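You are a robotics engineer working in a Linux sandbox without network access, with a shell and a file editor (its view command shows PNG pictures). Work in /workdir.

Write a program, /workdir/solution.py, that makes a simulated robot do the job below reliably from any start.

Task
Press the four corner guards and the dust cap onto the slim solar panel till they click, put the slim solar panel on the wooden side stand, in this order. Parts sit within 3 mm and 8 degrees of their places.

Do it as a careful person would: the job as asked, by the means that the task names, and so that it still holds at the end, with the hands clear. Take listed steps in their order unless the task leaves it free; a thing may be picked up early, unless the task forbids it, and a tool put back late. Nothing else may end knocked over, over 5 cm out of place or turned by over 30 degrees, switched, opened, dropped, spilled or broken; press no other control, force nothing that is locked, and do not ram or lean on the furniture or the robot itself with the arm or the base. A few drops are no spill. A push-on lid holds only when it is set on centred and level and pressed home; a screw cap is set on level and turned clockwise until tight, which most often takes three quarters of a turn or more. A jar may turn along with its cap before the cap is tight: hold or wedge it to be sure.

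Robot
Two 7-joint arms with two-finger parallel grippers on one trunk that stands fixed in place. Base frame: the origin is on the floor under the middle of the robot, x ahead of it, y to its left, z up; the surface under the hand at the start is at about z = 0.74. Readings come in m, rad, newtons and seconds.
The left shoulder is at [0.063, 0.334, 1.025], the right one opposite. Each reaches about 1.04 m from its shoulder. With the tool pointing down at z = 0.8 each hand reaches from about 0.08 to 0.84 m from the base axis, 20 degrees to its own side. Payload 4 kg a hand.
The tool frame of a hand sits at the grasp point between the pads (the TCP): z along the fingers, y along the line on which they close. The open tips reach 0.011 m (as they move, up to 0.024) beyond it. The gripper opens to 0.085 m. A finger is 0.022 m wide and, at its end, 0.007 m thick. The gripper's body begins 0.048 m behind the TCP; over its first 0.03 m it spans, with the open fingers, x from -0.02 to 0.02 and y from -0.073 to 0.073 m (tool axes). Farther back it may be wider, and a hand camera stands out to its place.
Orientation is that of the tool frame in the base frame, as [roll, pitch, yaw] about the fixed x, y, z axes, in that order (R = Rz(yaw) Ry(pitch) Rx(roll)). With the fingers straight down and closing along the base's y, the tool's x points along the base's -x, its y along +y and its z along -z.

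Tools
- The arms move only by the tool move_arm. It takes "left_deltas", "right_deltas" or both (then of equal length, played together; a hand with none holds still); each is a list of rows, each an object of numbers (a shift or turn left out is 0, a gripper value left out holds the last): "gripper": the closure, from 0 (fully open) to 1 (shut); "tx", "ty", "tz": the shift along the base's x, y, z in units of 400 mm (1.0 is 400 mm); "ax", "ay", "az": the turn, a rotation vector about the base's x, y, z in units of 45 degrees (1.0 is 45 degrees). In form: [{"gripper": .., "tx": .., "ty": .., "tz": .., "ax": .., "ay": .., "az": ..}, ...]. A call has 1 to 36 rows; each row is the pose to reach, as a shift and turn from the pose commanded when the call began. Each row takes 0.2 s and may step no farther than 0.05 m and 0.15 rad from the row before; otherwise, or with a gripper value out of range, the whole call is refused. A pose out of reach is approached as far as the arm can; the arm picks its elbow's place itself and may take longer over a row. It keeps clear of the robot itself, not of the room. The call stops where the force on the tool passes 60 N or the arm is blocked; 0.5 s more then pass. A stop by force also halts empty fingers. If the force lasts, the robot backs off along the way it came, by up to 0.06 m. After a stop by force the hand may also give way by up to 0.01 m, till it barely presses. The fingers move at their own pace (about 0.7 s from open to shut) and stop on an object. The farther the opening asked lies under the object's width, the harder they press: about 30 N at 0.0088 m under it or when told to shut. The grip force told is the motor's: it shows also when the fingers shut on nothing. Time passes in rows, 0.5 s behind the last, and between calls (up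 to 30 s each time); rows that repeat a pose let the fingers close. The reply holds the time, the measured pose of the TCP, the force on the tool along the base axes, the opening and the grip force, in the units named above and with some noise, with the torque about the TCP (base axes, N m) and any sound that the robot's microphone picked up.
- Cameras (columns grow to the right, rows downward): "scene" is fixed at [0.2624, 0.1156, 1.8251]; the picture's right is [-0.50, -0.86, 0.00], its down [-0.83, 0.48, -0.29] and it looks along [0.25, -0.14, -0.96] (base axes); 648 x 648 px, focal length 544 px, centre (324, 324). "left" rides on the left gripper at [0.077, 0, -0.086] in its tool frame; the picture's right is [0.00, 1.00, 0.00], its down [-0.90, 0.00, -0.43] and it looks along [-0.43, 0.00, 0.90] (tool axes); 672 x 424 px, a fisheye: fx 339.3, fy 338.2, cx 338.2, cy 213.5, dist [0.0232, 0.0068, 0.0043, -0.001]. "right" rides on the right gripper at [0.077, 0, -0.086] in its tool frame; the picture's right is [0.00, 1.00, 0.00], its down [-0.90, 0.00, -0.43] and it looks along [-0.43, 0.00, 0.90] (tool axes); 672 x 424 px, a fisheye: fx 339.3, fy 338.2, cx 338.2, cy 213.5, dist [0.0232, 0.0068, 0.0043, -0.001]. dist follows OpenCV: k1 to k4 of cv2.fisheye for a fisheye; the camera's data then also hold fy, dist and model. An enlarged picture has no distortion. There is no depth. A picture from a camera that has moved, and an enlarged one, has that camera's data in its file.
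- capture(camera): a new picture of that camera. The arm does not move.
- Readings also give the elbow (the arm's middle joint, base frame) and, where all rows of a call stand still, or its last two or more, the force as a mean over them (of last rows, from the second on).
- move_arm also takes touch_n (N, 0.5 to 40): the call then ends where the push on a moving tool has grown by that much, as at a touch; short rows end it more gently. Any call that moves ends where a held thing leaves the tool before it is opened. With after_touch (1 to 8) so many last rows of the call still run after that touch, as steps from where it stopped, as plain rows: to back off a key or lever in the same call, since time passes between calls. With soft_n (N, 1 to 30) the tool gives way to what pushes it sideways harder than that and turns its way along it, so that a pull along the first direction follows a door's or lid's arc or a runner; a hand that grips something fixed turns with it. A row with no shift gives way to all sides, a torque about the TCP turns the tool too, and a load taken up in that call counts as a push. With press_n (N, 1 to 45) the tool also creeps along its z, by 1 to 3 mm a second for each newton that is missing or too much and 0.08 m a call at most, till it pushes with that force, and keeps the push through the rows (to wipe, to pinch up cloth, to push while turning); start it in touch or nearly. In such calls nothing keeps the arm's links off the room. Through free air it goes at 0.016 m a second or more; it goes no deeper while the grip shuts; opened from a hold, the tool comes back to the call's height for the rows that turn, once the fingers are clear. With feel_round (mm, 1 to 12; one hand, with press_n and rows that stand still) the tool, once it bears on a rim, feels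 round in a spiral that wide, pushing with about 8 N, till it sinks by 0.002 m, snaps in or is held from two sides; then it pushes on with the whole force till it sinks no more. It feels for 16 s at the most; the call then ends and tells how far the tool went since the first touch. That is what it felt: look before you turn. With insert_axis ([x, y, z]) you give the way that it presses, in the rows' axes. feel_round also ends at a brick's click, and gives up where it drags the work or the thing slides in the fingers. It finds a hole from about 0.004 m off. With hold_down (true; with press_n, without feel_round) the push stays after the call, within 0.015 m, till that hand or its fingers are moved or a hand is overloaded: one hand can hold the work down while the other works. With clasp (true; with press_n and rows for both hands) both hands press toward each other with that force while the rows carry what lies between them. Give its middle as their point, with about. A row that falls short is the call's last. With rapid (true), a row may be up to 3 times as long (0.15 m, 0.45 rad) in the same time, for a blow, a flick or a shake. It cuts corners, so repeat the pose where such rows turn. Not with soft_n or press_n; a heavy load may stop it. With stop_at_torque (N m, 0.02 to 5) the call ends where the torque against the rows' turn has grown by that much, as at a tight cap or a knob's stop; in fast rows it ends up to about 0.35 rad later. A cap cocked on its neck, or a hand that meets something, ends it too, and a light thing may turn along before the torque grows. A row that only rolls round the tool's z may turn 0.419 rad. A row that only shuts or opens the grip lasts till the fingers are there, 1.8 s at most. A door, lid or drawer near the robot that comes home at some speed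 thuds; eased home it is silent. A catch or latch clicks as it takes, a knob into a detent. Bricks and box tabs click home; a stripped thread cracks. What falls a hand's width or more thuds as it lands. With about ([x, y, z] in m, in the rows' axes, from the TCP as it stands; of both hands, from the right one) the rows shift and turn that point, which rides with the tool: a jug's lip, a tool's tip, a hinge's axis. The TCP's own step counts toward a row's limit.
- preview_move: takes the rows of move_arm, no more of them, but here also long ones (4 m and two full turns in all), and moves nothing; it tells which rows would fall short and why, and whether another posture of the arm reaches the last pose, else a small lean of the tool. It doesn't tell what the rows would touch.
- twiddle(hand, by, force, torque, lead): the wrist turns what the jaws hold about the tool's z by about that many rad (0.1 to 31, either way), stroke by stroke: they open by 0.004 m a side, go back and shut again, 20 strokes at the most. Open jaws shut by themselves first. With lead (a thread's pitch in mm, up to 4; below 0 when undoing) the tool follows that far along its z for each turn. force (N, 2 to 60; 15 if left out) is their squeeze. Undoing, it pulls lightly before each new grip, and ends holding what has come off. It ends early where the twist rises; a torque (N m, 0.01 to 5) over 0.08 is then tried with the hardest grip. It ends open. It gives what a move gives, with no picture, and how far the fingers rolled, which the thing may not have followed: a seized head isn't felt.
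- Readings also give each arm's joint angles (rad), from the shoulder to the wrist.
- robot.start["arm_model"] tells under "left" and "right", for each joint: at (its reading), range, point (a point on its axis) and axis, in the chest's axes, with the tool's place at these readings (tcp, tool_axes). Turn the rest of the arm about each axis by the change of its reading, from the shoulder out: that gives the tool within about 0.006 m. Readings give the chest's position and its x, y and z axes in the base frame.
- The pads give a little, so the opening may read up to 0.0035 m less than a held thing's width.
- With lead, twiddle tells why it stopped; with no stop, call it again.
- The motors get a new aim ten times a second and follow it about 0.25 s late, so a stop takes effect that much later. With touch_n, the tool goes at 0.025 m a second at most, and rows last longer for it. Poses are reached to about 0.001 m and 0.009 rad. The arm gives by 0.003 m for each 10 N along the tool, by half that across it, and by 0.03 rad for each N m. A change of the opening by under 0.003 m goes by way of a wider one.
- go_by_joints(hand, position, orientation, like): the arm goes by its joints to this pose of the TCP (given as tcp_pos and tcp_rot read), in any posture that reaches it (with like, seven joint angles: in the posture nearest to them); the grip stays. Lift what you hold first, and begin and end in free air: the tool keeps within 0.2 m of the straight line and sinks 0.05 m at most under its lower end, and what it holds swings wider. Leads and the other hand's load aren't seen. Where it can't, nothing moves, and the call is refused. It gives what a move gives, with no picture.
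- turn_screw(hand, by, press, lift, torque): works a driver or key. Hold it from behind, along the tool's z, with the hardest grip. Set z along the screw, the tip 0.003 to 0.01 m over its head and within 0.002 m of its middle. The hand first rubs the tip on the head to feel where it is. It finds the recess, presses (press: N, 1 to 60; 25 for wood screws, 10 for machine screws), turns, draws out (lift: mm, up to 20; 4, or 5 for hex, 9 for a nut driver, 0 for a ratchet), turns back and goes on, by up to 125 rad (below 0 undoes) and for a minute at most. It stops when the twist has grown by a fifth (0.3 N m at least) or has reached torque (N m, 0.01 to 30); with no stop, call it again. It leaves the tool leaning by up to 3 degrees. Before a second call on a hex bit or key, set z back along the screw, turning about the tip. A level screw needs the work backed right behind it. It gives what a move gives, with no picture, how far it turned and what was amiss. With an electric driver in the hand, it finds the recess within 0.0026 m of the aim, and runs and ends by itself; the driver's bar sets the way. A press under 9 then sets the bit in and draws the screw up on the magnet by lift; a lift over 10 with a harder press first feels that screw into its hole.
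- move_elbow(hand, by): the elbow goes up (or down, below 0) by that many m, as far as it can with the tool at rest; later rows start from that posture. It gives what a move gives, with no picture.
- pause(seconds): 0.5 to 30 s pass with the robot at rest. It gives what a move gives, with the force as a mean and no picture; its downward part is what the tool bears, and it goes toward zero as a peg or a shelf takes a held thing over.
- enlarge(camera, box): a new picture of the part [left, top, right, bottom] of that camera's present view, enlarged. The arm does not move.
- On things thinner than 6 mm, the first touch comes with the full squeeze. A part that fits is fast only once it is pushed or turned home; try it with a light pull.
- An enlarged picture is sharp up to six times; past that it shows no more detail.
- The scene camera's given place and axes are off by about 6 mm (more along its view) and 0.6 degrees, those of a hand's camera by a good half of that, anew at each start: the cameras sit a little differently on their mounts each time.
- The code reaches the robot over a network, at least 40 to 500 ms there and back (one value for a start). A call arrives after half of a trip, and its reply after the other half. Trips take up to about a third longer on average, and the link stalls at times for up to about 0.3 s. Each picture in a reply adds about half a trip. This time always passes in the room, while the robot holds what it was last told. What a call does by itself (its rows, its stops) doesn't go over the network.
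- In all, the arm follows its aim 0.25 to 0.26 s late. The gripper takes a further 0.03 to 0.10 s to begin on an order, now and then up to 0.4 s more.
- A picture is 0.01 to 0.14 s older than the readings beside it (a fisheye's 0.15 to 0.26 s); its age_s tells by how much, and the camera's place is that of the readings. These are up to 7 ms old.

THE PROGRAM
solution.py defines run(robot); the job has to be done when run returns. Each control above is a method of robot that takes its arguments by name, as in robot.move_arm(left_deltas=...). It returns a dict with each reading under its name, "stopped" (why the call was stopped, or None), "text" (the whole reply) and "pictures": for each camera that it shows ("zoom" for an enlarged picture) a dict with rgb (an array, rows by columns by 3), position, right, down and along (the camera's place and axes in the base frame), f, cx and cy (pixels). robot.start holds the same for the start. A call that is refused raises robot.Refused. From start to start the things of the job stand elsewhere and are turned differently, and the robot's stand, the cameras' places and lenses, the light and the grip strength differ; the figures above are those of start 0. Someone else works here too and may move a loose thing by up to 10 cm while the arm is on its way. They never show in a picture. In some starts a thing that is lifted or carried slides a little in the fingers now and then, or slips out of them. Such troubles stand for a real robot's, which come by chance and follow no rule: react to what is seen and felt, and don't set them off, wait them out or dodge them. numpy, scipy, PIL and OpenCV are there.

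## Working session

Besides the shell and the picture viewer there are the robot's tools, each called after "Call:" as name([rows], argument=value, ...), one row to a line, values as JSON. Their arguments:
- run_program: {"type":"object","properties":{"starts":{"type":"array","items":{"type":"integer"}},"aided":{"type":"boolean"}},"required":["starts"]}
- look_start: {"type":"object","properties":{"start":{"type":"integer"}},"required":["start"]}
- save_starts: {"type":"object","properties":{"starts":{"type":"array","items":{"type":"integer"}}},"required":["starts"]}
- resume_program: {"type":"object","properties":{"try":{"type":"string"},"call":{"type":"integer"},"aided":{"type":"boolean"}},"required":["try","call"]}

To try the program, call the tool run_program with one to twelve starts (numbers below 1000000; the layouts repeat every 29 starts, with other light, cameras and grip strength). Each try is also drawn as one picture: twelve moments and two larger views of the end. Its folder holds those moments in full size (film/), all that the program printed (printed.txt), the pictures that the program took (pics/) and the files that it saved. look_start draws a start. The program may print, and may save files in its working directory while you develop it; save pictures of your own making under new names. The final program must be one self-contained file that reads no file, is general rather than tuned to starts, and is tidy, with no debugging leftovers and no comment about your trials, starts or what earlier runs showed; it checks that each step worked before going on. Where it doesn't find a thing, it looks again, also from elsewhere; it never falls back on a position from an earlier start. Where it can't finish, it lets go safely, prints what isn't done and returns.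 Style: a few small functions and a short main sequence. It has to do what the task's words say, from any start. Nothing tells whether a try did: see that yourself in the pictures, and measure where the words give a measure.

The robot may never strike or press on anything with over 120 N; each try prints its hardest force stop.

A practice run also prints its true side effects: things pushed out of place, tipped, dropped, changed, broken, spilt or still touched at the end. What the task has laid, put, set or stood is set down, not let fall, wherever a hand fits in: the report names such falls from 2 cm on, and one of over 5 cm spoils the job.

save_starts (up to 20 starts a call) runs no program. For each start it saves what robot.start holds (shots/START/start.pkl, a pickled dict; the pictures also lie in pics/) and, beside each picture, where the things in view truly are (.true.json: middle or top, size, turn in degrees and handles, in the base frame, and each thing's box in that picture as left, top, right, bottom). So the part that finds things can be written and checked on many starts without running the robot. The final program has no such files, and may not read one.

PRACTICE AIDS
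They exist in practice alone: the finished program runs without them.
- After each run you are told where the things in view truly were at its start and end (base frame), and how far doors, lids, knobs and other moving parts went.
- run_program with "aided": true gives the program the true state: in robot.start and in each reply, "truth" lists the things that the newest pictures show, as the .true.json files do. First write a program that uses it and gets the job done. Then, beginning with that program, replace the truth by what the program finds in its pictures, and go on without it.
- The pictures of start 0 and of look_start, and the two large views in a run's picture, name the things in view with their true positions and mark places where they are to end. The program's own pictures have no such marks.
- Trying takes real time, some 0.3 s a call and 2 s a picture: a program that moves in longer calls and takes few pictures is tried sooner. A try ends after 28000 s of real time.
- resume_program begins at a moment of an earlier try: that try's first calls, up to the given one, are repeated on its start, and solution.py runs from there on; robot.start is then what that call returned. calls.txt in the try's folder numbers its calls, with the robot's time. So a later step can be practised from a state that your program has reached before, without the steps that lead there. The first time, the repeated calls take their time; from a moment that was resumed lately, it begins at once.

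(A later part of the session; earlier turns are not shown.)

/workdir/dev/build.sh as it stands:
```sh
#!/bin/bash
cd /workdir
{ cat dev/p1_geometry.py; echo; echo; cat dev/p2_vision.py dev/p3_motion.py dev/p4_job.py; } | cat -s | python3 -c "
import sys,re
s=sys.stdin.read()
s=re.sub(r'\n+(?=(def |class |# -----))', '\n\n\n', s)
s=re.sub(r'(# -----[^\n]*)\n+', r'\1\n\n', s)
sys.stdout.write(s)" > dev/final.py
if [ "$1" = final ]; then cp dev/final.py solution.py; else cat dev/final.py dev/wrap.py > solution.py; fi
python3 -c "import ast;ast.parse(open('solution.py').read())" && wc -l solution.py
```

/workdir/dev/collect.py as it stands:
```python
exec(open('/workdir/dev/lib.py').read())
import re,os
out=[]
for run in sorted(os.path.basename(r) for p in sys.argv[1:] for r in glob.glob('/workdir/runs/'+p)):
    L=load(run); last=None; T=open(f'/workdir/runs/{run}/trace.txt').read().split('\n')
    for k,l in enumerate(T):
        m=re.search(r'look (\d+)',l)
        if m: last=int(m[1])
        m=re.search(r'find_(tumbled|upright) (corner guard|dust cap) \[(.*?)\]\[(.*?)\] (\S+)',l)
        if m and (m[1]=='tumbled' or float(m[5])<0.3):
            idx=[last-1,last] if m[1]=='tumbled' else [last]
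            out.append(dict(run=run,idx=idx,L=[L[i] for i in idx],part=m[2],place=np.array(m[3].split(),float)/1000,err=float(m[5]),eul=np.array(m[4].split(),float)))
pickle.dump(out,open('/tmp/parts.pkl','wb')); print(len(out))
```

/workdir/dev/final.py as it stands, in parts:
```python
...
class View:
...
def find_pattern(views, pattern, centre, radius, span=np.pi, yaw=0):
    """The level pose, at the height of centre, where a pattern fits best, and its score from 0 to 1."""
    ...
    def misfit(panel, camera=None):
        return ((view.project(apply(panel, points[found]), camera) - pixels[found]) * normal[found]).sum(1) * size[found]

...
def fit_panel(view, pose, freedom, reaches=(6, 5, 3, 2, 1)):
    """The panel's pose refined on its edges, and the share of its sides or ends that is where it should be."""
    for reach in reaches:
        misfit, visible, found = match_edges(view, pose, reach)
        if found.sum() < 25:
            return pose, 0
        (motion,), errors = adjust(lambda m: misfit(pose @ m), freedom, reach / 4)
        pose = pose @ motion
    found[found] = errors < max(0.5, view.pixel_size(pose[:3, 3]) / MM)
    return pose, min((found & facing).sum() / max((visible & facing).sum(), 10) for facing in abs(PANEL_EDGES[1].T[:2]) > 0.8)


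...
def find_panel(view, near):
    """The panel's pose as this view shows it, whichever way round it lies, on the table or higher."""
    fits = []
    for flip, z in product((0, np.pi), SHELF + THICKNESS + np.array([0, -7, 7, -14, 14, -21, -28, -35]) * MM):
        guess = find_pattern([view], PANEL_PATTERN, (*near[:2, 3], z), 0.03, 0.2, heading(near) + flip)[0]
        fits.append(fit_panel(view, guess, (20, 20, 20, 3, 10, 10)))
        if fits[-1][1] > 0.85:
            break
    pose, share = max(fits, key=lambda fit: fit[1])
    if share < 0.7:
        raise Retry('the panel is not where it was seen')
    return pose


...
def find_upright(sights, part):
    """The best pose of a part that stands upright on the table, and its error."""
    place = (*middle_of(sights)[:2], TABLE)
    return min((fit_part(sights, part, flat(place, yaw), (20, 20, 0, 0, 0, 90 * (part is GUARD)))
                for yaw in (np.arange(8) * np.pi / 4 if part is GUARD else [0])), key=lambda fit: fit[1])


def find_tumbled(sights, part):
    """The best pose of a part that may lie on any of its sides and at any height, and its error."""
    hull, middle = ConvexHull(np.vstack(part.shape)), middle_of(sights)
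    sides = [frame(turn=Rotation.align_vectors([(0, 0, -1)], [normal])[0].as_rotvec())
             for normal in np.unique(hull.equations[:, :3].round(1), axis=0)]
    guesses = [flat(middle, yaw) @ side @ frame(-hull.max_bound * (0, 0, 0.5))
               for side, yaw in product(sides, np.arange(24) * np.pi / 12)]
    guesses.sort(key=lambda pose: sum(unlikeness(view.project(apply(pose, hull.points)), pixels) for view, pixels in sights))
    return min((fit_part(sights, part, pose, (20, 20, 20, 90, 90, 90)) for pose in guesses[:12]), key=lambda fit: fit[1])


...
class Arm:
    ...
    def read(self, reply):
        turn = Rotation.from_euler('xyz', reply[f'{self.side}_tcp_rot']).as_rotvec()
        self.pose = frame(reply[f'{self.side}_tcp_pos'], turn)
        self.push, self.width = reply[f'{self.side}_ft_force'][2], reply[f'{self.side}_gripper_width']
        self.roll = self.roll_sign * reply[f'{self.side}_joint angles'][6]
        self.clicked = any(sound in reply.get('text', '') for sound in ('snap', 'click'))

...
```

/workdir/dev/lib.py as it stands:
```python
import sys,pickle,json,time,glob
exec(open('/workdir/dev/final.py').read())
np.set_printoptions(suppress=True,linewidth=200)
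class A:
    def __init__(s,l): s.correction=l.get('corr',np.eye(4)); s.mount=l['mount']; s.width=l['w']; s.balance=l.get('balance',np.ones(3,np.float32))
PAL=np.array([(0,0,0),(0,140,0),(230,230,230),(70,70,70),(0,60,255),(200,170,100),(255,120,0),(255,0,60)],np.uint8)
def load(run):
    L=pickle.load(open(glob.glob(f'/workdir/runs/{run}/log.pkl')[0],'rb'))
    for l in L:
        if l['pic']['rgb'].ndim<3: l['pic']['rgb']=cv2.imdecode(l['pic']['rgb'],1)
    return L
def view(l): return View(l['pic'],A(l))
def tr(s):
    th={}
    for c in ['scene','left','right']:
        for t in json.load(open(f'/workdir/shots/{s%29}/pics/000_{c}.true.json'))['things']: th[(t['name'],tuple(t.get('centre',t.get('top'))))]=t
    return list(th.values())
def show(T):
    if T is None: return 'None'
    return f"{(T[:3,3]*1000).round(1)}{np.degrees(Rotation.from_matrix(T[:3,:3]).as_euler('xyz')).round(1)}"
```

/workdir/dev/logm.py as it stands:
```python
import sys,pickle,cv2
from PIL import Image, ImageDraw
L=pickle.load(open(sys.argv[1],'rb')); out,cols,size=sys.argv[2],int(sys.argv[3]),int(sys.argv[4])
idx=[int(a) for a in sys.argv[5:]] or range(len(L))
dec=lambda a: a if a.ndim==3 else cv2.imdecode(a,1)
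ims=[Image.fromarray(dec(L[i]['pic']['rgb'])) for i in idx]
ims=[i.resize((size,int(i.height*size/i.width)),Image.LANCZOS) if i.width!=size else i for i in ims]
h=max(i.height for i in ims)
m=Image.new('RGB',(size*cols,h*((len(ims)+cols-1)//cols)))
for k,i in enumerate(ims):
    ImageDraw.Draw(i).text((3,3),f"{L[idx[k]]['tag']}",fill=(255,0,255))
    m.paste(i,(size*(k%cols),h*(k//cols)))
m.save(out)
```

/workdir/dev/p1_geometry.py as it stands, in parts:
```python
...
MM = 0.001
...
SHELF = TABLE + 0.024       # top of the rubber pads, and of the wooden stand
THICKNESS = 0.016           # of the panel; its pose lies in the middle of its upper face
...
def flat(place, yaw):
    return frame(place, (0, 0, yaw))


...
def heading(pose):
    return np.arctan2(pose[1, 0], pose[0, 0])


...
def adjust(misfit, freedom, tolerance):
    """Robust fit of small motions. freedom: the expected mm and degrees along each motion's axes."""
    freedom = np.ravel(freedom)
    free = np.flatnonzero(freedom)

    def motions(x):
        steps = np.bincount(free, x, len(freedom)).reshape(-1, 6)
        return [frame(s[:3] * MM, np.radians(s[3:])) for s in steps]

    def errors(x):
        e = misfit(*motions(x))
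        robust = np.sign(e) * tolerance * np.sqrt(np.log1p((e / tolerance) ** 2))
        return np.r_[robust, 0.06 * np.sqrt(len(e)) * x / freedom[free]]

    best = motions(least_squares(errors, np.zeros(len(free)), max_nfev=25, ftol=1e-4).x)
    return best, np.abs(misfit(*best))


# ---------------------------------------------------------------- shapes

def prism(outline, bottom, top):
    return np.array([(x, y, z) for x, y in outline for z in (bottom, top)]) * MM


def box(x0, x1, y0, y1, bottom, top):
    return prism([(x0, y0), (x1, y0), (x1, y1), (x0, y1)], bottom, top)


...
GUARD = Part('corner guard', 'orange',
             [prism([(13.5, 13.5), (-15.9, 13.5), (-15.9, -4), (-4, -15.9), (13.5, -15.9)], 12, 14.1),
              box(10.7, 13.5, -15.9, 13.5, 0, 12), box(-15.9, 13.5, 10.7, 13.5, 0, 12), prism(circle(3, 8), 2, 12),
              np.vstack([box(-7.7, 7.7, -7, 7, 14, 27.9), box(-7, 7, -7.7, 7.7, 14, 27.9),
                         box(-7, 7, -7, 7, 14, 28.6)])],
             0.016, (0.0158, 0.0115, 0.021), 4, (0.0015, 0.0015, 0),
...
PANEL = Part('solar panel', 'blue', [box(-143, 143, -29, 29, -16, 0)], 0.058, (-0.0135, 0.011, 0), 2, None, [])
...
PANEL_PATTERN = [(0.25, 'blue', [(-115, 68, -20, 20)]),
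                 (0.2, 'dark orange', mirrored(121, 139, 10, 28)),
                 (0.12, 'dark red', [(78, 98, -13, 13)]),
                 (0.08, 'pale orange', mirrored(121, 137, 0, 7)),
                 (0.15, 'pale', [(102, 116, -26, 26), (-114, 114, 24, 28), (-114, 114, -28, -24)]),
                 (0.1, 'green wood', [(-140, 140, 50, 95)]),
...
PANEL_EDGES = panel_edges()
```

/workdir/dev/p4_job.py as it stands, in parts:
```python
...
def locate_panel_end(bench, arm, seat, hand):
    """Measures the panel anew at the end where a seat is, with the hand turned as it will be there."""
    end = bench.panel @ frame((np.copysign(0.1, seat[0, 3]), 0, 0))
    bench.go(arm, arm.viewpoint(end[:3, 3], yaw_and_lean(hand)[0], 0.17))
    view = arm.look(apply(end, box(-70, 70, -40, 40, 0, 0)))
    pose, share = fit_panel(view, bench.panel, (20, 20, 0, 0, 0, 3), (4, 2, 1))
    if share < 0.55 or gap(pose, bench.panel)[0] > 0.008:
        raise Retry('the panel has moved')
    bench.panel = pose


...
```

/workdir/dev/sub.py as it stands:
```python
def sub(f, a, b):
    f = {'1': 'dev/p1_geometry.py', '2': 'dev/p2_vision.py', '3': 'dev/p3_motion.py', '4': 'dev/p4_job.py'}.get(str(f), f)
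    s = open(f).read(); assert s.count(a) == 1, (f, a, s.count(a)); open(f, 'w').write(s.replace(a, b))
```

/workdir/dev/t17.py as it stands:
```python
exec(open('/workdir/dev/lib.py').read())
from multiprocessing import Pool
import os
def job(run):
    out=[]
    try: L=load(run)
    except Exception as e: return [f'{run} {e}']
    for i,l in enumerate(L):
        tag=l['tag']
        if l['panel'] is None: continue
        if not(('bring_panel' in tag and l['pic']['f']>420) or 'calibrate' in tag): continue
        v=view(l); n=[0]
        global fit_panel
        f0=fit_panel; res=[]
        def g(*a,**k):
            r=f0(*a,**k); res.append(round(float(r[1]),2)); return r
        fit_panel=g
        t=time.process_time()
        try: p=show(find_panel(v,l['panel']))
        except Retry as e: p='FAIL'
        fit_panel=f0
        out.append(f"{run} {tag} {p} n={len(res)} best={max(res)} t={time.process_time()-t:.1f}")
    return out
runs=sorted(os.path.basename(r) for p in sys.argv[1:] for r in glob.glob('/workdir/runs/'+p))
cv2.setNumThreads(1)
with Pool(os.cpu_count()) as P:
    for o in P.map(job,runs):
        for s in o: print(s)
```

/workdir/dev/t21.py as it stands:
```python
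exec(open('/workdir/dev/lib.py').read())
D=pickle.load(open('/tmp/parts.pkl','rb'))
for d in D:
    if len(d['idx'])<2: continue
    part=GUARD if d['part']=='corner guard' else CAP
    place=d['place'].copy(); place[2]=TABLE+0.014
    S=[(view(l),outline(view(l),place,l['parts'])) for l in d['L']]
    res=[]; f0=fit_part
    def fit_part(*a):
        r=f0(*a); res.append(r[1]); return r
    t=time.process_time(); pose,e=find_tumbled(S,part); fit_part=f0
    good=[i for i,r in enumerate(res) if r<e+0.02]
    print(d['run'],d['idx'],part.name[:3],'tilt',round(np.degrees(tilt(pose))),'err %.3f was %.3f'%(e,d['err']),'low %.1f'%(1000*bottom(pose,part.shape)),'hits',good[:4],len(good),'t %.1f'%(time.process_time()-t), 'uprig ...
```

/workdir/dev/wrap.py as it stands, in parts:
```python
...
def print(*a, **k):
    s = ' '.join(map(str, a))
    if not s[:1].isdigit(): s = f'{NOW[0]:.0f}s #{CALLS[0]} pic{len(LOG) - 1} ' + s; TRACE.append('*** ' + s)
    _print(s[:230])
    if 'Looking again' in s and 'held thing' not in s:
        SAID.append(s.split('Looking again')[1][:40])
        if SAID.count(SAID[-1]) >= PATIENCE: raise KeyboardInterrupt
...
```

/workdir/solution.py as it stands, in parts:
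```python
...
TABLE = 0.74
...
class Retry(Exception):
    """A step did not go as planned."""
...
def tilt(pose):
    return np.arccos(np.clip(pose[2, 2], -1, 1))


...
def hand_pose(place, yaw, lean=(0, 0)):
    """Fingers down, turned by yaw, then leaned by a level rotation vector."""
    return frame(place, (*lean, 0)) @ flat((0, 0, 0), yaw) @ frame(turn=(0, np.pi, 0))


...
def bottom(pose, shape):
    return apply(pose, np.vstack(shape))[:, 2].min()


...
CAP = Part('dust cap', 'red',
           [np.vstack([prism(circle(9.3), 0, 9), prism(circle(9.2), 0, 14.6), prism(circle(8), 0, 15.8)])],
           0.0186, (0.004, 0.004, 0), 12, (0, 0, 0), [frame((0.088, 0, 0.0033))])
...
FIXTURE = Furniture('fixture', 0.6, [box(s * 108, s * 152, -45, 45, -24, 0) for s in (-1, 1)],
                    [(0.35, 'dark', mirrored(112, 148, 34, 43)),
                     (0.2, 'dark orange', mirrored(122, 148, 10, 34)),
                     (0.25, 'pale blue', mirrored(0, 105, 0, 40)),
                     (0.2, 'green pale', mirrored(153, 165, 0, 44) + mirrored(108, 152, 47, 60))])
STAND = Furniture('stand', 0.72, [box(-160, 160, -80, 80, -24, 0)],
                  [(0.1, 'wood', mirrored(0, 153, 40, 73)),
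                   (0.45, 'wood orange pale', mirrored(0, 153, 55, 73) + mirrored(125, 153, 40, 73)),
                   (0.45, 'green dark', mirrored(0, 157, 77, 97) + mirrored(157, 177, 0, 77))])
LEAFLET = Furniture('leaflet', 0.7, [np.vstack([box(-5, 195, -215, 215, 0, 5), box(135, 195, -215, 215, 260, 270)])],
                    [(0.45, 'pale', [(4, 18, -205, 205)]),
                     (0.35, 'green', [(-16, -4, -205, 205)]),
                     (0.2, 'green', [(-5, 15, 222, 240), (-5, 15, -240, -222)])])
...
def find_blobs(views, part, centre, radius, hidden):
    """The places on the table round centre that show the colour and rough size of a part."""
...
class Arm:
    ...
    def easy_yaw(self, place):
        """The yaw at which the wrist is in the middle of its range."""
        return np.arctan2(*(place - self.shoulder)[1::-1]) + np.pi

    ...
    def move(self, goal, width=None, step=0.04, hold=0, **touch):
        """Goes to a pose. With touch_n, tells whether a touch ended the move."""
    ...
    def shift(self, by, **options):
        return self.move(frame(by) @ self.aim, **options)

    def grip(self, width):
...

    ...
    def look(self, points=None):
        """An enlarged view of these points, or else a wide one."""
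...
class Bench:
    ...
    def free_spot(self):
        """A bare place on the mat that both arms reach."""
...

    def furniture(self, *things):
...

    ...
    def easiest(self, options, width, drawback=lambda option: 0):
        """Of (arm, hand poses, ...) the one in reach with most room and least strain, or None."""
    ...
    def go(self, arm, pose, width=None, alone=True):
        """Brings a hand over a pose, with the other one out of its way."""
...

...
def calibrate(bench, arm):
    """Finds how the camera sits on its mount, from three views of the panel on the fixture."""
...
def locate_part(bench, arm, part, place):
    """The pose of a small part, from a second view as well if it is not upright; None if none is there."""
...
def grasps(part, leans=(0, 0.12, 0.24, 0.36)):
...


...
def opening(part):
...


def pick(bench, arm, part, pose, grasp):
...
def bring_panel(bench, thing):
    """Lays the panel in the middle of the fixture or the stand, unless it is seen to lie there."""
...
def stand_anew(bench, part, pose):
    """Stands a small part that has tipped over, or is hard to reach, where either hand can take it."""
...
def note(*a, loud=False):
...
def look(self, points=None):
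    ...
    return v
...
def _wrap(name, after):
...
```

View /workdir/v/a.png

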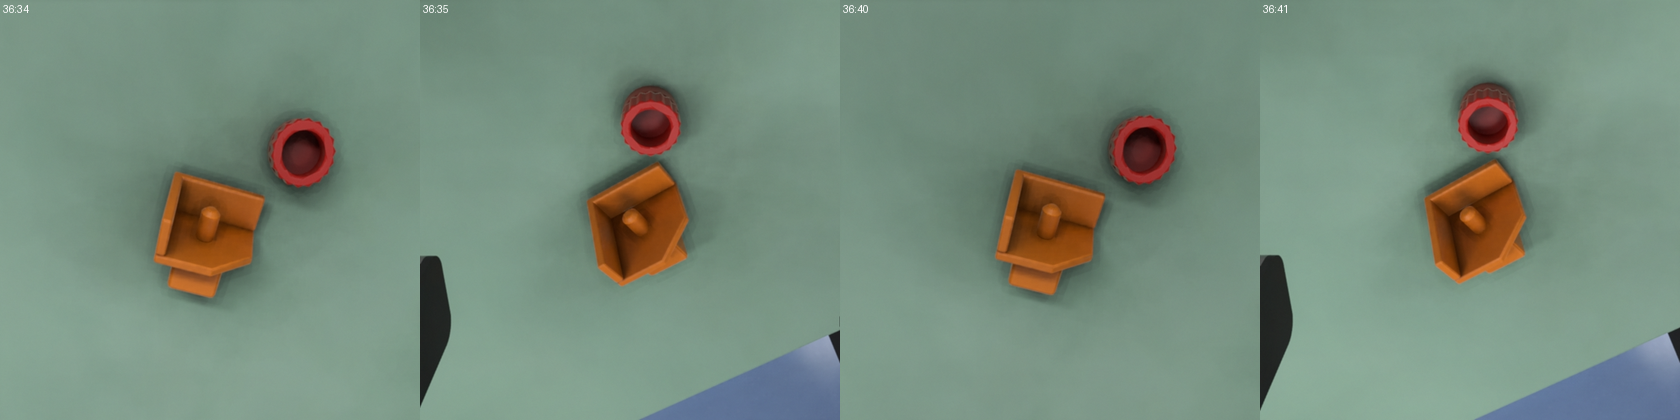

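```bash
cd /workdir && python - <<'EOF'
exec(open('dev/sub.py').read())
sub(2, '''    return min((fit_part(sights, part, pose, (20, 20, 20, 90, 90, 90)) for pose in guesses[:12]), key=lambda fit: fit[1])
''', '''    return best_of((fit_part(sights, part, pose, (20, 20, 20, 90, 90, 90)) for pose in guesses[:200]), 0.25)
''')
sub(2, '''    fits = []
    for flip, z in product((0, np.pi), SHELF + THICKNESS + np.array([0, -7, 7, -14, 14, -21, -28, -35]) * MM):
        guess = find_pattern([view], PANEL_PATTERN, (*near[:2, 3], z), 0.03, 0.2, heading(near) + flip)[0]
        fits.append(fit_panel(view, guess, (20, 20, 20, 3, 10, 10)))
        if fits[-1][1] > 0.85:
            break
    pose, share = max(fits, key=lambda fit: fit[1])
    if share < 0.7:
''', '''    heights = SHELF + THICKNESS + np.array([0, -7, 7, -14, 14, -21, -28, -35]) * MM
    guesses = (find_pattern([view], PANEL_PATTERN, (*near[:2, 3], z), 0.03, 0.2, heading(near) + flip)[0]
               for flip, z in product((0, np.pi), heights))
    pose, amiss = best_of((fit_panel(view, guess, (20, 20, 20, 3, 10, 10)) for guess in guesses), 0.15)
    if amiss > 0.3:
''')
sub(2, '''and the share of its sides or ends that is where it should be."""''', '''and the share of its sides or ends that is amiss."""''')
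sub(2, "            return pose, 0\n", "            return pose, 1\n")
sub(2, '''    return pose, min((found & facing).sum() / max((visible & facing).sum(), 10) for facing in abs(PANEL_EDGES[1].T[:2]) > 0.8)
''', '''    sides_and_ends = abs(PANEL_EDGES[1].T[:2]) > 0.8
    return pose, 1 - min((found & edges).sum() / max((visible & edges).sum(), 10) for edges in sides_and_ends)
''')
sub(4, '''    pose, share = fit_panel(view, bench.panel, (20, 20, 0, 0, 0, 3), (4, 2, 1))
    if share < 0.55 or''', '''    pose, amiss = fit_panel(view, bench.panel, (20, 20, 0, 0, 0, 3), (4, 2, 1))
    if amiss > 0.45 or''')
sub(2, '''    return min((fit_part(sights, part, flat(place, yaw), (20, 20, 0, 0, 0, 90 * (part is GUARD)))
                for yaw in (np.arange(8) * np.pi / 4 if part is GUARD else [0])), key=lambda fit: fit[1])
''', '''    return best_of((fit_part(sights, part, flat(place, yaw), (20, 20, 0, 0, 0, 90 * (part is GUARD)))
                    for yaw in (np.arange(8) * np.pi / 4 if part is GUARD else [0])))
''')
sub(1, '''    return best, np.abs(misfit(*best))
''', '''    return best, np.abs(misfit(*best))


def best_of(fits, good_enough=0):
    """Of (pose, error) the first that is good enough, or else the best."""
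    best = None, np.inf
    for fit in fits:
        best = fit if fit[1] < best[1] else best
        if best[1] < good_enough:
            break
    return best
''')
sub('dev/t17.py', "res.append(round(float(r[1]),2))", "res.append(round(1-float(r[1]),2))")
EOF
dev/build.sh; python dev/collect.py '017*' '018*' '019*' '020*'; OMP_NUM_THREADS=1 python dev/t21.py | cut -c1-110
```

```text
1101 solution.py
83
017_start39 [14, 15] cor tilt 113 err 0.125 was 0.125 low 739.9 hits [0] 1 t 0.1 upright err 1.52
018_start39 [14, 15] cor tilt 47 err 0.109 was 0.109 low 739.3 hits [0] 1 t 0.1 upright err 1.79
019_start35 [18, 19] dus tilt 97 err 0.126 was 0.128 low 739.1 hits [0] 1 t 0.2 upright err 0.76
019_start35 [24, 25] cor tilt 113 err 0.172 was 0.170 low 739.3 hits [0] 1 t 0.1 upright err 1.42
019_start35 [32, 33] dus tilt 94 err 0.140 was 0.145 low 739.4 hits [0] 1 t 0.2 upright err 0.94
019_start35 [36, 37] dus tilt 95 err 0.165 was 0.169 low 739.4 hits [0] 1 t 0.2 upright err 0.95
019_start35 [40, 41] dus tilt 96 err 0.121 was 0.124 low 739.5 hits [0] 1 t 0.2 upright err 0.90
019_start35 [44, 45] cor tilt 113 err 0.136 was 0.136 low 740.2 hits [0] 1 t 0.1 upright err 1.44
019_start35 [56, 57] dus tilt 97 err 0.154 was 0.153 low 739.3 hits [0] 1 t 0.2 upright err 0.89
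019_start35 [60, 61] cor tilt 113 err 0.150 was 0.150 low 740.0 hits [0] 1 t 0.1 upright err 1.45
019_start38 [14, 15] dus tilt 94 err 0.247 was 0.197 low 738.8 hits [0] 1 t 0.2 upright err 0.85
019_start38 [18, 19] dus tilt 94 err 0.230 was 0.232 low 737.7 hits [0] 1 t 0.2 upright err 0.99
019_start38 [26, 27] cor tilt 120 err 0.103 was 0.103 low 739.9 hits [0] 1 t 0.1 upright err 2.16
019_start38 [30, 31] cor tilt 113 err 0.157 was 0.157 low 739.6 hits [0] 1 t 0.1 upright err 1.88
019_start47 [18, 19] dus tilt 95 err 0.189 was 0.145 low 738.7 hits [0] 1 t 0.2 upright err 0.91
019_start47 [24, 25] dus tilt 95 err 0.136 was 0.140 low 738.7 hits [0] 1 t 0.2 upright err 0.87
019_start47 [28, 29] dus tilt 96 err 0.116 was 0.114 low 739.6 hits [0] 1 t 0.2 upright err 0.75
019_start47 [38, 39] cor tilt 46 err 0.108 was 0.948 low 739.0 hits [0] 1 t 0.1 upright err 1.90
019_start47 [46, 47] dus tilt 97 err 0.119 was 0.118 low 739.2 hits [0] 1 t 0.2 upright err 0.77
020_start35 [14, 15] dus tilt 96 err 0.091 was 0.091 low 740.6 hits [0] 1 t 0.2 upright err 0.83
020_start35 [18, 19] dus tilt 98 err 0.119 was 0.119 low 738.9 hits [0] 1 t 0.2 upright err 0.84
020_start35 [26, 27] cor tilt 113 err 0.122 was 0.122 low 739.4 hits [0] 1 t 0.1 upright err 1.21
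020_start35 [30, 31] cor tilt 113 err 0.165 was 0.165 low 739.6 hits [0] 1 t 0.1 upright err 1.60
020_start35 [32, 33] cor tilt 113 err 0.190 was 0.190 low 740.2 hits [0] 1 t 0.1 upright err 1.78
020_start35 [36, 37] cor tilt 48 err 0.132 was 0.132 low 739.4 hits [0] 1 t 0.1 upright err 1.61
020_start35 [40, 41] cor tilt 101 err 0.166 was 0.166 low 739.7 hits [0] 1 t 0.1 upright err 2.85
020_start36 [14, 15] dus tilt 96 err 0.136 was 0.134 low 739.7 hits [0] 1 t 0.2 upright err 0.84
020_start36 [18, 19] dus tilt 97 err 0.132 was 0.132 low 740.0 hits [0] 1 t 0.2 upright err 0.85
020_start36 [22, 23] dus tilt 97 err 0.165 was 0.162 low 738.4 hits [0] 1 t 0.2 upright err 0.91
020_start36 [30, 31] cor tilt 47 err 0.107 was 0.107 low 740.0 hits [0] 1 t 0.1 upright err 2.07
020_start36 [34, 35] cor tilt 112 err 0.182 was 0.965 low 739.5 hits [88] 1 t 11.7 upright err 1.26
020_start36 [40, 41] cor tilt 112 err 0.180 was 0.991 low 739.4 hits [29] 1 t 3.9 upright err 1.30
```

```bash
cd /workdir && cat > dev/drop2.py <<'EOF'


# ======== practice harness: lets parts fall on purpose, then does the real job
RNG = np.random.default_rng(int(time.time()) % 1000)
_assemble, MESSED = assemble, []
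_wrap('locate_part', lambda r, b, a, p, q: (r is None or tilt(r) > 0.1) and note('TILT', p.name, r is not None and (round(np.degrees(tilt(r))), (r[:3, 3] * 1000).round().tolist()), loud=True))
def drop(bench, arm, part, pose):
    grasp = bench.easiest([(arm, [pose @ g], g) for g in grasps(part)], opening(part))[2]
    pick(bench, arm, part, pose, grasp)
    spot = bench.free_spot() if part is CAP else pose[:3, 3]
    lean = np.array([1, -1]) * (spot - arm.shoulder)[1::-1] + 0.15 * RNG.normal(size=2); lean *= RNG.uniform(0.5, 0.8) / norm(lean)
    bench.go(arm, hand_pose(spot + (0, 0, 0.1), arm.easy_yaw(spot) + RNG.uniform(-1, 1), lean))
    arm.shift((0, 0, TABLE + 0.028 - bottom(arm.aim @ inv(arm.load[1]), part.shape)))
    arm.load = None; arm.grip(0.05); arm.move(arm.aim, hold=5)
    return spot
def assemble(bench):
    if MESSED: return _assemble(bench)
    MESSED.append(1)
    bring_panel(bench, FIXTURE)
    for arm in bench.arms: calibrate(bench, arm)
    for k in range(9):
        entry = next(e for e in bench.loose if e[0] is CAP); bench.loose = [e for e in bench.loose if e is not entry]
        arm = min(bench.arms, key=lambda a: norm(a.shoulder - entry[1]))
        pose = locate_part(bench, arm, CAP, entry[1])
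        if pose is None or tilt(pose) > 3: bench.loose.append(entry); break
        if tilt(pose) > 0.1: stand_anew(bench, CAP, pose); continue
        spot = drop(bench, arm, CAP, pose)
        bench.go(arm, hand_pose(spot + (0, 0, 0.3), arm.easy_yaw(spot)), 0.085)
        found = find_blobs([arm.look()], CAP, spot[:2], 0.2, bench.furniture(STAND, LEAFLET))
        if not found: raise Retry('harness lost it')
        bench.loose.append((CAP, found[0]))
    for entry in [e for e in bench.loose if e[0] is GUARD and e[1][0] > 0.47][:2]:
        bench.loose = [e for e in bench.loose if e is not entry]
        arm = min(bench.arms, key=lambda a: norm(a.shoulder - entry[1]))
        drop(bench, arm, GUARD, locate_part(bench, arm, GUARD, entry[1]))
    raise Retry('harness is done')
EOF
dev/build.sh && cat dev/drop2.py >> solution.py
```

```text
1101 solution.py
```

Call:
run_program(starts=[49,50,51])

```text
start 49: the program ran to its end; ended at 75 s after 32 calls; force stops 0; side effects: none; picture: runs/021_start49/film.png
truly, at the start (base frame, m): corner guard middle [0.498, -0.004, 0.754], turned 12.0 degrees; corner guard middle [0.691, 0.196, 0.754], turned 91.0 degrees; corner guard middle [0.51, -0.063, 0.754], turned -162.0 degrees; corner guard middle [0.477, 0.091, 0.754], turned -33.0 degrees; dust cap middle [0.844, 0.048, 0.748], turned 110.0 degrees; slim solar panel middle [0.658, -0.052, 0.777], turned -90.0 degrees; wooden side stand top [0.618, -0.397, 0.764], turned -90.0 degrees
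truly, at the end (base frame, m): corner guard middle [0.498, -0.004, 0.754], turned 12.0 degrees; corner guard middle [0.691, 0.196, 0.754], turned 91.0 degrees; corner guard middle [0.51, -0.063, 0.754], turned -162.0 degrees; corner guard middle [0.477, 0.091, 0.754], turned -33.0 degrees; dust cap middle [0.844, 0.048, 0.748], turned 110.0 degrees; slim solar panel middle [0.658, -0.052, 0.777], turned -90.0 degrees; wooden side stand top [0.618, -0.397, 0.764], turned -90.0 degrees; leaflet middle [0.831, -0.232, 0.873], turned -96.0 degrees; spring plunger middle [0.518, -0.647, 0.773], turned -90.0 degrees; spring plunger middle [0.568, -0.647, 0.773], turned -90.0 degrees; spring plunger middle [0.618, -0.647, 0.773], turned -90.0 degrees; plunger holder middle [0.618, -0.647, 0.748], turned -90.0 degrees; black plug middle [0.754, 0.494, 0.746], turned -90.0 degrees; spring plunger middle [0.668, -0.647, 0.773], turned -90.0 degrees
Traceback (most recent call last):
  File "solution.py", line 1096, in run
    try: _run(Proxy(robot))
         ~~~~^^^^^^^^^^^^^^
  File "solution.py", line 1012, in run
    assemble(bench)
    ~~~~~~~~^^^^^^^
  File "solution.py", line 1128, in assemble
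    spot = drop(bench, arm, CAP, pose)
  File "solution.py", line 1109, in drop
    grasp = bench.easiest([(arm, [pose @ g], g) for g in grasps(part)], opening(part))[2]
            ~~~~~~~~~~~~~~~~~~~~~~~~~~~~~~~~~~~~~~~~~~~~~~~~~~~~~~~~~~~~~~~~~~~~~~~~~~^^^
TypeError: 'NoneType' object is not subscriptable

start 50: the program ran to its end; ended at 811 s after 477 calls; force stops 0; side effects: none; picture: runs/021_start50/film.png
truly, at the start (base frame, m): corner guard middle [0.511, 0.206, 0.754], turned 142.0 degrees; corner guard middle [0.566, 0.327, 0.754], turned -96.0 degrees; corner guard middle [0.817, 0.291, 0.754], turned -110.0 degrees; corner guard middle [0.421, -0.08, 0.754], turned -128.0 degrees; dust cap middle [0.436, 0.159, 0.748], turned -69.0 degrees; slim solar panel middle [0.563, 0.071, 0.757], turned 175.0 degrees; wooden side stand top [0.568, -0.247, 0.764], turned -90.0 degrees
truly, at the end (base frame, m): corner guard middle [0.585, -0.119, 0.784], turned 0.0 degrees; corner guard middle [0.585, -0.377, 0.784], turned -90.0 degrees; corner guard middle [0.55, -0.119, 0.784], turned 90.0 degrees; corner guard middle [0.55, -0.376, 0.784], turned -180.0 degrees; dust cap middle [0.567, -0.336, 0.791], turned 12.0 degrees; slim solar panel middle [0.568, -0.248, 0.777], turned -90.0 degrees; wooden side stand top [0.568, -0.247, 0.764], turned -90.0 degrees; spring plunger middle [0.468, -0.497, 0.773], turned -90.0 degrees; spring plunger middle [0.518, -0.497, 0.773], turned -90.0 degrees; spring plunger middle [0.568, -0.497, 0.773], turned -90.0 degrees; plunger holder middle [0.568, -0.497, 0.748], turned -90.0 degrees; spring plunger middle [0.618, -0.497, 0.773], turned -90.0 degrees; union nut middle [0.453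, -0.646, 0.747], turned 90.0 degrees; spring plunger middle [0.668, -0.497, 0.773], turned -90.0 degrees; union nut middle [0.461, -0.713, 0.747], turned 90.0 degrees
137s #69 TILT dust cap (97, [514.0, -45.0, 749.0])
198s #105 TILT dust cap (180, [532.0, -45.0, 756.0])
242s #132 pic22 Looking again: harness is done.
301s #153 TILT corner guard (113, [540.0, 322.0, 756.0])
368s #195 TILT corner guard (119, [518.0, 269.0, 761.0])
400s #203 pic33 Looking again: the left arm stopped short: stopped in row 1 (left hand): the held thing left the tool; the commanded pose is now the measured one.
456s #223 TILT corner guard (120, [542.0, 270.0, 760.0])
614s #357 TILT dust cap (180, [532.0, -45.0, 756.0])
654s #377 TILT dust cap (180, [514.0, 64.0, 756.0])
699s #398 TILT dust cap (90, [485.0, 72.0, 749.0])
806s #474 pic64 Done: all five parts have clicked in, and the panel lies on the stand.

start 51: the program ran to its end; ended at 606 s after 357 calls; force stops 0; side effects: none; picture: runs/021_start51/film.png
truly, at the start (base frame, m): corner guard middle [0.628, 0.063, 0.754], turned 70.0 degrees; corner guard middle [0.669, 0.284, 0.754], turned 37.0 degrees; corner guard middle [0.44, 0.392, 0.754], turned -135.0 degrees; corner guard middle [0.367, 0.237, 0.754], turned 70.0 degrees; dust cap middle [0.426, 0.297, 0.748], turned 168.0 degrees; slim solar panel middle [0.353, 0.039, 0.753], turned -120.0 degrees; wooden side stand top [0.468, -0.197, 0.764], turned -90.0 degrees; leaflet middle [0.819, -0.037, 0.873], turned -86.0 degrees; black plug middle [0.604, 0.694, 0.746], turned -90.0 degrees
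truly, at the end (base frame, m): corner guard middle [0.45, -0.324, 0.784], turned -180.0 degrees; corner guard middle [0.485, -0.067, 0.784], turned 0.0 degrees; corner guard middle [0.449, -0.067, 0.784], turned 90.0 degrees; corner guard middle [0.485, -0.324, 0.784], turned -87.0 degrees; dust cap middle [0.467, -0.284, 0.792], turned 35.0 degrees; slim solar panel middle [0.467, -0.196, 0.777], turned -90.0 degrees; wooden side stand top [0.468, -0.197, 0.764], turned -90.0 degrees; spring plunger middle [0.418, -0.447, 0.773], turned -90.0 degrees; spring plunger middle [0.468, -0.447, 0.773], turned -90.0 degrees; spring plunger middle [0.368, -0.447, 0.773], turned -90.0 degrees; spring plunger middle [0.518, -0.447, 0.773], turned -90.0 degrees; plunger holder middle [0.468, -0.447, 0.748], turned -90.0 degrees; spring plunger middle [0.568, -0.447, 0.773], turned -90.0 degrees; union nut middle [0.353, -0.596, 0.747], turned 90.0 degrees; union nut middle [0.361, -0.663, 0.747], turned 90.0 degrees; vacuum bar middle [0.488, -0.722, 0.773], turned -90.0 degrees
134s #69 TILT dust cap (96, [648.0, 23.0, 750.0])
176s #96 pic18 Looking again: the fingers missed the dust cap.
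370s #228 pic34 Looking again: the left arm stopped short: stopped in row 1 (left hand): the held thing left the tool; the commanded pose is now the measured one.
497s #302 feel True
528s #320 pic48 Looking again: the left arm stopped short: stopped in row 11 (left hand): the held thing left the tool; the commanded pose is now the measured one.
598s #354 pic56 Done: all five parts have clicked in, and the panel lies on the stand.
```

```bash
cd /workdir && grep -E 'picked|set_aside|TILT' runs/021_start50/trace.txt | cut -c1-170 | tail -9; grep -B14 -A3 'feel True' runs/021_start51/trace.txt | cut -c1-190; cat > dev/t23.py <<'EOF'
exec(open('/workdir/dev/lib.py').read())
S=[np.array([.063,s*.334,1.025]) for s in (1,-1)]
rows=[]
for s in range(29):
    for t in tr(s):
        part={'corner guard':GUARD,'dust cap':CAP,'slim solar panel':PANEL}.get(t['name'])
        if not part: continue
        c=np.array(t['centre']); d=min(norm((c-x)[:2]) for x in S)
        rows.append((round(d,3),s,part.name,c.round(3).tolist(),{k:v for k,v in t.items() if 'turn' in k}))
for name in ('corner guard','dust cap','solar panel'):
    R=sorted((r for r in rows if r[2]==name),key=lambda r:r[0])
    for r in R[:2]+R[-4:]: print(r)
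EOF
python dev/t23.py
```

```text
644s #374 set_aside right [478.3  73.9 832.7][-179.9  -57.3  -15.3]
654s #377 TILT dust cap (180, [514.0, 64.0, 756.0])
674s #386 picked right dust cap [513.9  63.8 755.8][180.   0.   0.] grasp [ -7.2  -7.2 -11. ][   0.   -42.5 -135. ]
688s #393 set_aside right [477.9  72.1 831.3][180.  -57.3 -14.9]
699s #398 TILT dust cap (90, [485.0, 72.0, 749.0])
716s #408 picked right dust cap [484.9  72.1 749. ][92.  82.1 75. ] grasp [-20.2   2.8  16.4][180.  -68.8  -7.9]
730s #417 set_aside right [473.9  73.9 831.7][-180.   -57.1   -7.9]
749s #427 picked left dust cap [487.  69. 740.][0. 0. 0.] grasp [-0. -0. 28.][180.   0. -90.]
792s #464 picked right solar panel [608.7  97.8 780. ][  0.    0.  -88.7] grasp [-0.   0.   5.5][180.   0. 180.]
481s #289    mv r 1 [506.4  57.8 826.2] [-179.9   -0.2   90.5] F [0.9, 0.2, 0.3] w 0.0187 25.1 q   
482s #290    mv r 1 [507.3  59.1 825.6] [-179.9   -0.2   90.5] F [0.1, 0.9, -0.8] w 0.0187 24.6 q   
483s #291    mv r 1 [509.8  59.8 826.7] [-179.9   -0.3   90.5] F [0.4, 0.4, -0.9] w 0.0187 25.0 q   
484s #292    mv r 1 [508.8  60.  823.1] [-179.9   -0.2   90.5] F [0.3, -0.3, -0.2] w 0.0187 24.9 q   
485s #293    mv r 1 [509.3  61.3 822. ] [-179.9   -0.2   90.5] F [-0.3, 0.9, -0.5] w 0.0187 24.7 q   
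486s #294    mv r 1 [509.9  59.8 823.5] [-179.9   -0.3   90.5] F [0.7, 0.2, 0.6] w 0.0187 24.9 q   
487s #295    mv r 1 [510.7  59.6 821.8] [-179.9   -0.2   90.5] F [0.7, 1.2, 1.1] w 0.0187 24.9 q   
488s #296    mv r 1 [511.   60.4 822. ] [-179.9   -0.2   90.5] F [0.9, 0.4, -0.4] w 0.0187 24.8 q   
488s #297    mv r 1 [510.   60.7 820.8] [-179.9   -0.2   90.5] F [-0.4, -0.6, 0.4] w 0.0187 23.8 q   
489s #298    mv r 1 [510.2  60.6 818.4] [-179.9   -0.2   90.5] F [-0.1, 0.4, 0.2] w 0.0187 24.6 q   
490s #299    mv r 1 [510.6  61.3 818.7] [-179.9   -0.2   90.5] F [0.0, -0.4, 3.3] w 0.0187 24.8 q   
491s #300    mv r 1 [510.7  61.4 818.7] [-179.9   -0.4   90.5] F [-0.1, 0.0, 4.4] w 0.0187 24.6 q   
492s #301    mv r 1 [510.8  61.4 818.7] [-179.9   -0.4   90.5] F [-0.6, -0.5, 6.1] w 0.0187 24.5 q   
497s #302    mv r 3 [508.1  57.1 811. ] [179.7  -1.   90.5] F [-0.3, -0.3, -0.7] w 0.0187 25.0 q  stopped in row 3 (right hand): it sank and bears again, or is held from two sides; the comma
497s #302 feel True
498s #303    mv r 1 [508.1  57.1 811. ] [179.7  -1.   90.5] F [-1.4, -0.4, 2.7] w 0.0187 24.5 q   
498s #303 press dust cap True
499s #304    mv r 2 [508.4  57.2 807.8] [179.7  -1.   90.5] F [-0.2, -0.7, 0.5] w 0.0289 0.0 q   
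(np.float64(0.319), 12, 'corner guard', [0.37, -0.247, 0.754], {})
(np.float64(0.319), 22, 'corner guard', [0.367, 0.237, 0.754], {})
(np.float64(0.753), 17, 'corner guard', [0.796, 0.16, 0.754], {})
(np.float64(0.753), 26, 'corner guard', [0.76, -0.048, 0.754], {})
(np.float64(0.755), 21, 'corner guard', [0.817, 0.291, 0.754], {})
(np.float64(0.77), 16, 'corner guard', [0.823, 0.211, 0.754], {})
(np.float64(0.365), 22, 'dust cap', [0.426, 0.297, 0.748], {})
(np.float64(0.386), 2, 'dust cap', [0.347, 0.073, 0.748], {})
(np.float64(0.71), 28, 'dust cap', [0.693, 0.007, 0.748], {})
(np.float64(0.722), 5, 'dust cap', [0.719, 0.033, 0.748], {})
(np.float64(0.815), 3, 'dust cap', [0.845, 0.104, 0.748], {})
(np.float64(0.832), 20, 'dust cap', [0.844, 0.048, 0.748], {})
(np.float64(0.414), 22, 'solar panel', [0.353, 0.039, 0.753], {})
(np.float64(0.419), 13, 'solar panel', [0.464, 0.211, 0.753], {})
(np.float64(0.672), 18, 'solar panel', [0.652, -0.011, 0.757], {})
(np.float64(0.676), 14, 'solar panel', [0.656, 0.01, 0.757], {})
(np.float64(0.681), 3, 'solar panel', [0.658, -0.002, 0.777], {})
(np.float64(0.681), 26, 'solar panel', [0.658, -0.002, 0.777], {})
```

```bash
cd /workdir && grep -E ' #(27[0-9]|28[0-9]) ' runs/021_start51/trace.txt | cut -c1-170; grep -E 'correction' runs/021_start51/trace.txt; python dev/logm.py runs/021_start51/log.pkl v/a.png 3 520 43 44 45
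```

```text
452s #270    mv l 1 [490.4  19.1 809.6] [179.9   0.2   0.1] F [-1.0, -2.6, 1.9] w 0.0159 24.8 q   
453s #271    mv l 1 [490.3  19.  808.3] [-180.     0.1    0.2] F [-1.4, -0.7, 4.1] w 0.0159 24.8 q   ['heard: snap']
454s #272    mv l 1 [490.3  18.9 808.3] [-179.9    0.1    0.2] F [-2.4, 0.4, 8.4] w 0.0159 24.5 q   
454s #272 press corner guard True
456s #273    mv l 2 [490.3  19.  808.3] [-180.     0.2    0.2] F [0.8, -0.6, 0.2] w 0.0257 0.0 q   
457s #274    mv l 3 [489.9  19.3 833.6] [-180.     0.1    0.2] F [0.1, 0.6, 0.3] w 0.0257 0.2 q   
461s #275    mv l 15 [ 423.   452.1 1082.7] [-179.9    0.2   61.8] F [0.2, 1.5, 0.7] w 0.0257 0.1 q [-0.2, 0.2, 0.2, 1.6, -0.0, 1.4, -0.7]  
464s #276    mv r 13 [ 574.6 -112.   852.7] [179.8  -0.3 -24.7] F [-0.3, -0.5, 0.0] w 0.04 0.1 q [0.4, 0.8, 0.0, 1.4, -0.0, 1.0, -0.8]  
464s #277   look 44 f 832
464s #277 find_upright dust cap [ 612.8 -123.   740. ][0. 0. 0.] 0.133 tilt 0 low 740.0
468s #278    mv r 17 [ 609.3 -125.1  833.8] [179.9  -0.2  90.4] F [-0.2, 0.9, 0.6] w 0.031 0.0 q [0.1, 0.9, -0.5, 1.2, 0.4, 1.1, 0.9]  
470s #279    mv r 3 [ 610.8 -125.3  790.4] [179.9  -0.2  90.3] F [0.7, -0.7, 0.0] w 0.031 0.1 q   
471s #280    mv r 1 [ 612.1 -123.9  790.4] [179.9  -0.2  90.4] F [0.3, -0.5, 0.3] w 0.031 0.0 q   
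472s #281    mv r 1 [ 612.3 -123.   790.4] [179.9  -0.2  90.4] F [0.2, 0.8, 0.2] w 0.031 0.0 q   
473s #282    mv r 5 [ 611.3 -123.4  768. ] [179.9  -0.2  90.4] F [1.0, 0.5, 0.2] w 0.031 0.1 q   
475s #283    mv r 2 [ 611.2 -123.6  767.7] [179.9  -0.2  90.4] F [1.1, 0.0, 0.0] w 0.0187 24.9 q   
476s #284    mv r 5 [ 609.9 -125.1  838.6] [179.9  -0.2  90.3] F [0.1, -0.7, -0.3] w 0.0187 24.6 q   
476s #284 picked right dust cap [ 612.8 -123.   740. ][0. 0. 0.] grasp [ 0.  0. 28.][180.   0.  90.]
478s #285    mv r 7 [506.    4.4 860.5] [-179.9   -0.2   90.5] F [0.0, 0.1, -0.1] w 0.0187 24.8 q [0.4, 0.8, -0.5, 1.3, 0.4, 1.1, 0.7]  
478s #286   look 45 f 792
478s #286  fit_panel [510.3 149.1 780. ][  0.    0.  -89.9] 0.0
480s #287    mv r 5 [508.2  58.8 836.8] [-179.9   -0.2   90.5] F [-0.3, 0.2, -0.2] w 0.0187 25.1 q   
480s #288   look 46 f 1218
480s #288  fit_part [0.2 0.8 0.3] 0.172 103
481s #289    mv r 1 [506.4  57.8 826.2] [-179.9   -0.2   90.5] F [0.9, 0.2, 0.3] w 0.0187 25.1 q   
77s #39 correction [ 2.3 -1.7  3.4][-0.1 -0.2  0. ] [508.  146.9 780. ][  0.    0.  -89.9]
93s #46 correction [ 0.1 -0.5  3.5][ 0.1 -0.1  0.2] [508.1 146.4 780. ][  0.    0.  -90.1]
```

View /workdir/v/a.png

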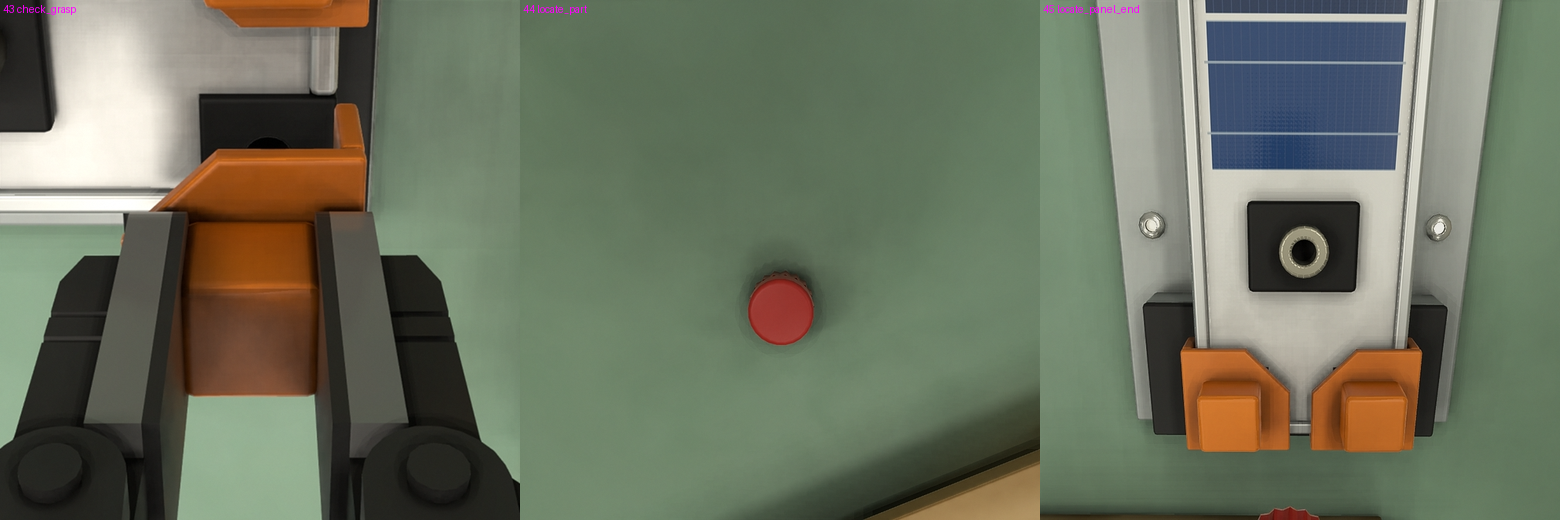

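```bash
cd /workdir && grep -E 'fit_panel|press |find_panel|picked|\*\*\*' runs/021_start51/trace.txt | cut -c1-150 | tail -32;  python dev/logm.py runs/021_start51/log.pkl v/a.png 2 640 46 48; cat dev/press.py
```

```text
*** 176s #96 pic18 Looking again: the fingers missed the dust cap.
220s #112  fit_panel [508.1 146.7 779.8][ -0.3  -0.1 -90.1] 0.0
220s #112 find_panel [508.1 146.7 779.8][ -0.3  -0.1 -90.1]
244s #123 picked left corner guard [440.6 390.4 740. ][   0.     0.  -134.5] grasp [-0.   0.  39.9][180.   0. 180.]
248s #125  fit_panel [508.1 146.9 780. ][  0.    0.  -89.9] 0.0
265s #144 press corner guard True
283s #157 picked left corner guard [668.6 285.7 740. ][ 0.   0.  36.8] grasp [ 0.  -0.  39.9][180.   0.  -0.]
285s #159  fit_panel [508.1 147.5 780. ][  0.    0.  -89.9] 0.0
304s #180 press corner guard True
326s #193 picked left corner guard [366.6 238.6 740. ][ 0.   0.  70.2] grasp [ 0.  -0.  39.9][180.   0.  -0.]
331s #195  fit_panel [508. 148. 780.][  0.   0. -90.] 0.0
348s #214 press corner guard True
369s #227 picked left corner guard [627.5  64.5 740. ][ 0.   0.  70.1] grasp [-0.   0.  39.9][180.   0. 180.]
*** 370s #228 pic34 Looking again: the left arm stopped short: stopped in row 1 (left hand): the held thing left the tool; the commanded pose is now t
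414s #243  fit_panel [508.5 148.4 780.2][ -1.3   0.1 -90. ] 0.0
414s #243 find_panel [508.5 148.4 780.2][ -1.3   0.1 -90. ]
435s #253 picked left corner guard [622.8  75.1 740. ][ 0.   0.  70.4] grasp [-0.   0.  39.9][180.   0. 180.]
439s #255  fit_panel [508.4 148.6 780. ][  0.    0.  -89.8] 0.0
454s #272 press corner guard True
476s #284 picked right dust cap [ 612.8 -123.   740. ][0. 0. 0.] grasp [ 0.  0. 28.][180.   0.  90.]
478s #286  fit_panel [510.3 149.1 780. ][  0.    0.  -89.9] 0.0
498s #303 press dust cap True
512s #310  fit_panel [508.  147.1 779.5][ -1.3   0.2 -90. ] 0.0
512s #310 find_panel [508.  147.1 779.5][ -1.3   0.2 -90. ]
525s #319 picked left solar panel [508.  147.1 780. ][  0.   0. -90.] grasp [ 0.  -0.   5.5][180.   0.  -0.]
*** 528s #320 pic48 Looking again: the left arm stopped short: stopped in row 11 (left hand): the held thing left the tool; the commanded pose is now 
572s #336  fit_panel [482.3 -84.7 779.7][ -1.3  -0.  -98.4] 0.0
572s #336 find_panel [482.3 -84.7 779.7][ -1.3  -0.  -98.4]
583s #342 picked left solar panel [482.3 -84.7 780. ][  0.    0.  -98.4] grasp [ 0.  -0.   5.5][180.   0.  -0.]
598s #354  fit_panel [ 467.4 -194.9  779.7][ -1.3  -0.2 -89.9] 0.0
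598s #354 find_panel [ 467.4 -194.9  779.7][ -1.3  -0.2 -89.9]
*** 598s #354 pic56 Done: all five parts have clicked in, and the panel lies on the stand.
import re,sys,glob,numpy as np
for f in sorted(sum((glob.glob(f'runs/{a}/trace.txt') for a in sys.argv[1:]),[])):
    rows=[];out=[]
    for l in open(f):
        if 'fit_part' in l: rows=[]
        m=re.search(r'mv . \d+ \[(.*?)\] \[.*?\] F \[(.*?)\]',l)
        if m: rows.append([*map(float,m[1].split()),*map(float,m[2].split(',')),'snap' in l])
        if ' press ' in l:
            R=np.array(rows); z=R[:,2]-R[-1,2]; F=R[:,5]; lat=np.hypot(R[:,3],R[:,4])
            if 'False' in l: out.append('FAIL'); continue
            hi=(z>5.5)&(z<13); k=R[:,6].argmax()
            out.append(f"{l.split()[3][0]} {F[hi].max():.0f}@{z[hi][F[hi].argmax()]:.0f} s{F[:k+1].max():.0f}@{z[k]:.1f} l{lat.max():.0f}")
    print(f.split('/')[1][4:],' | '.join(out))
```

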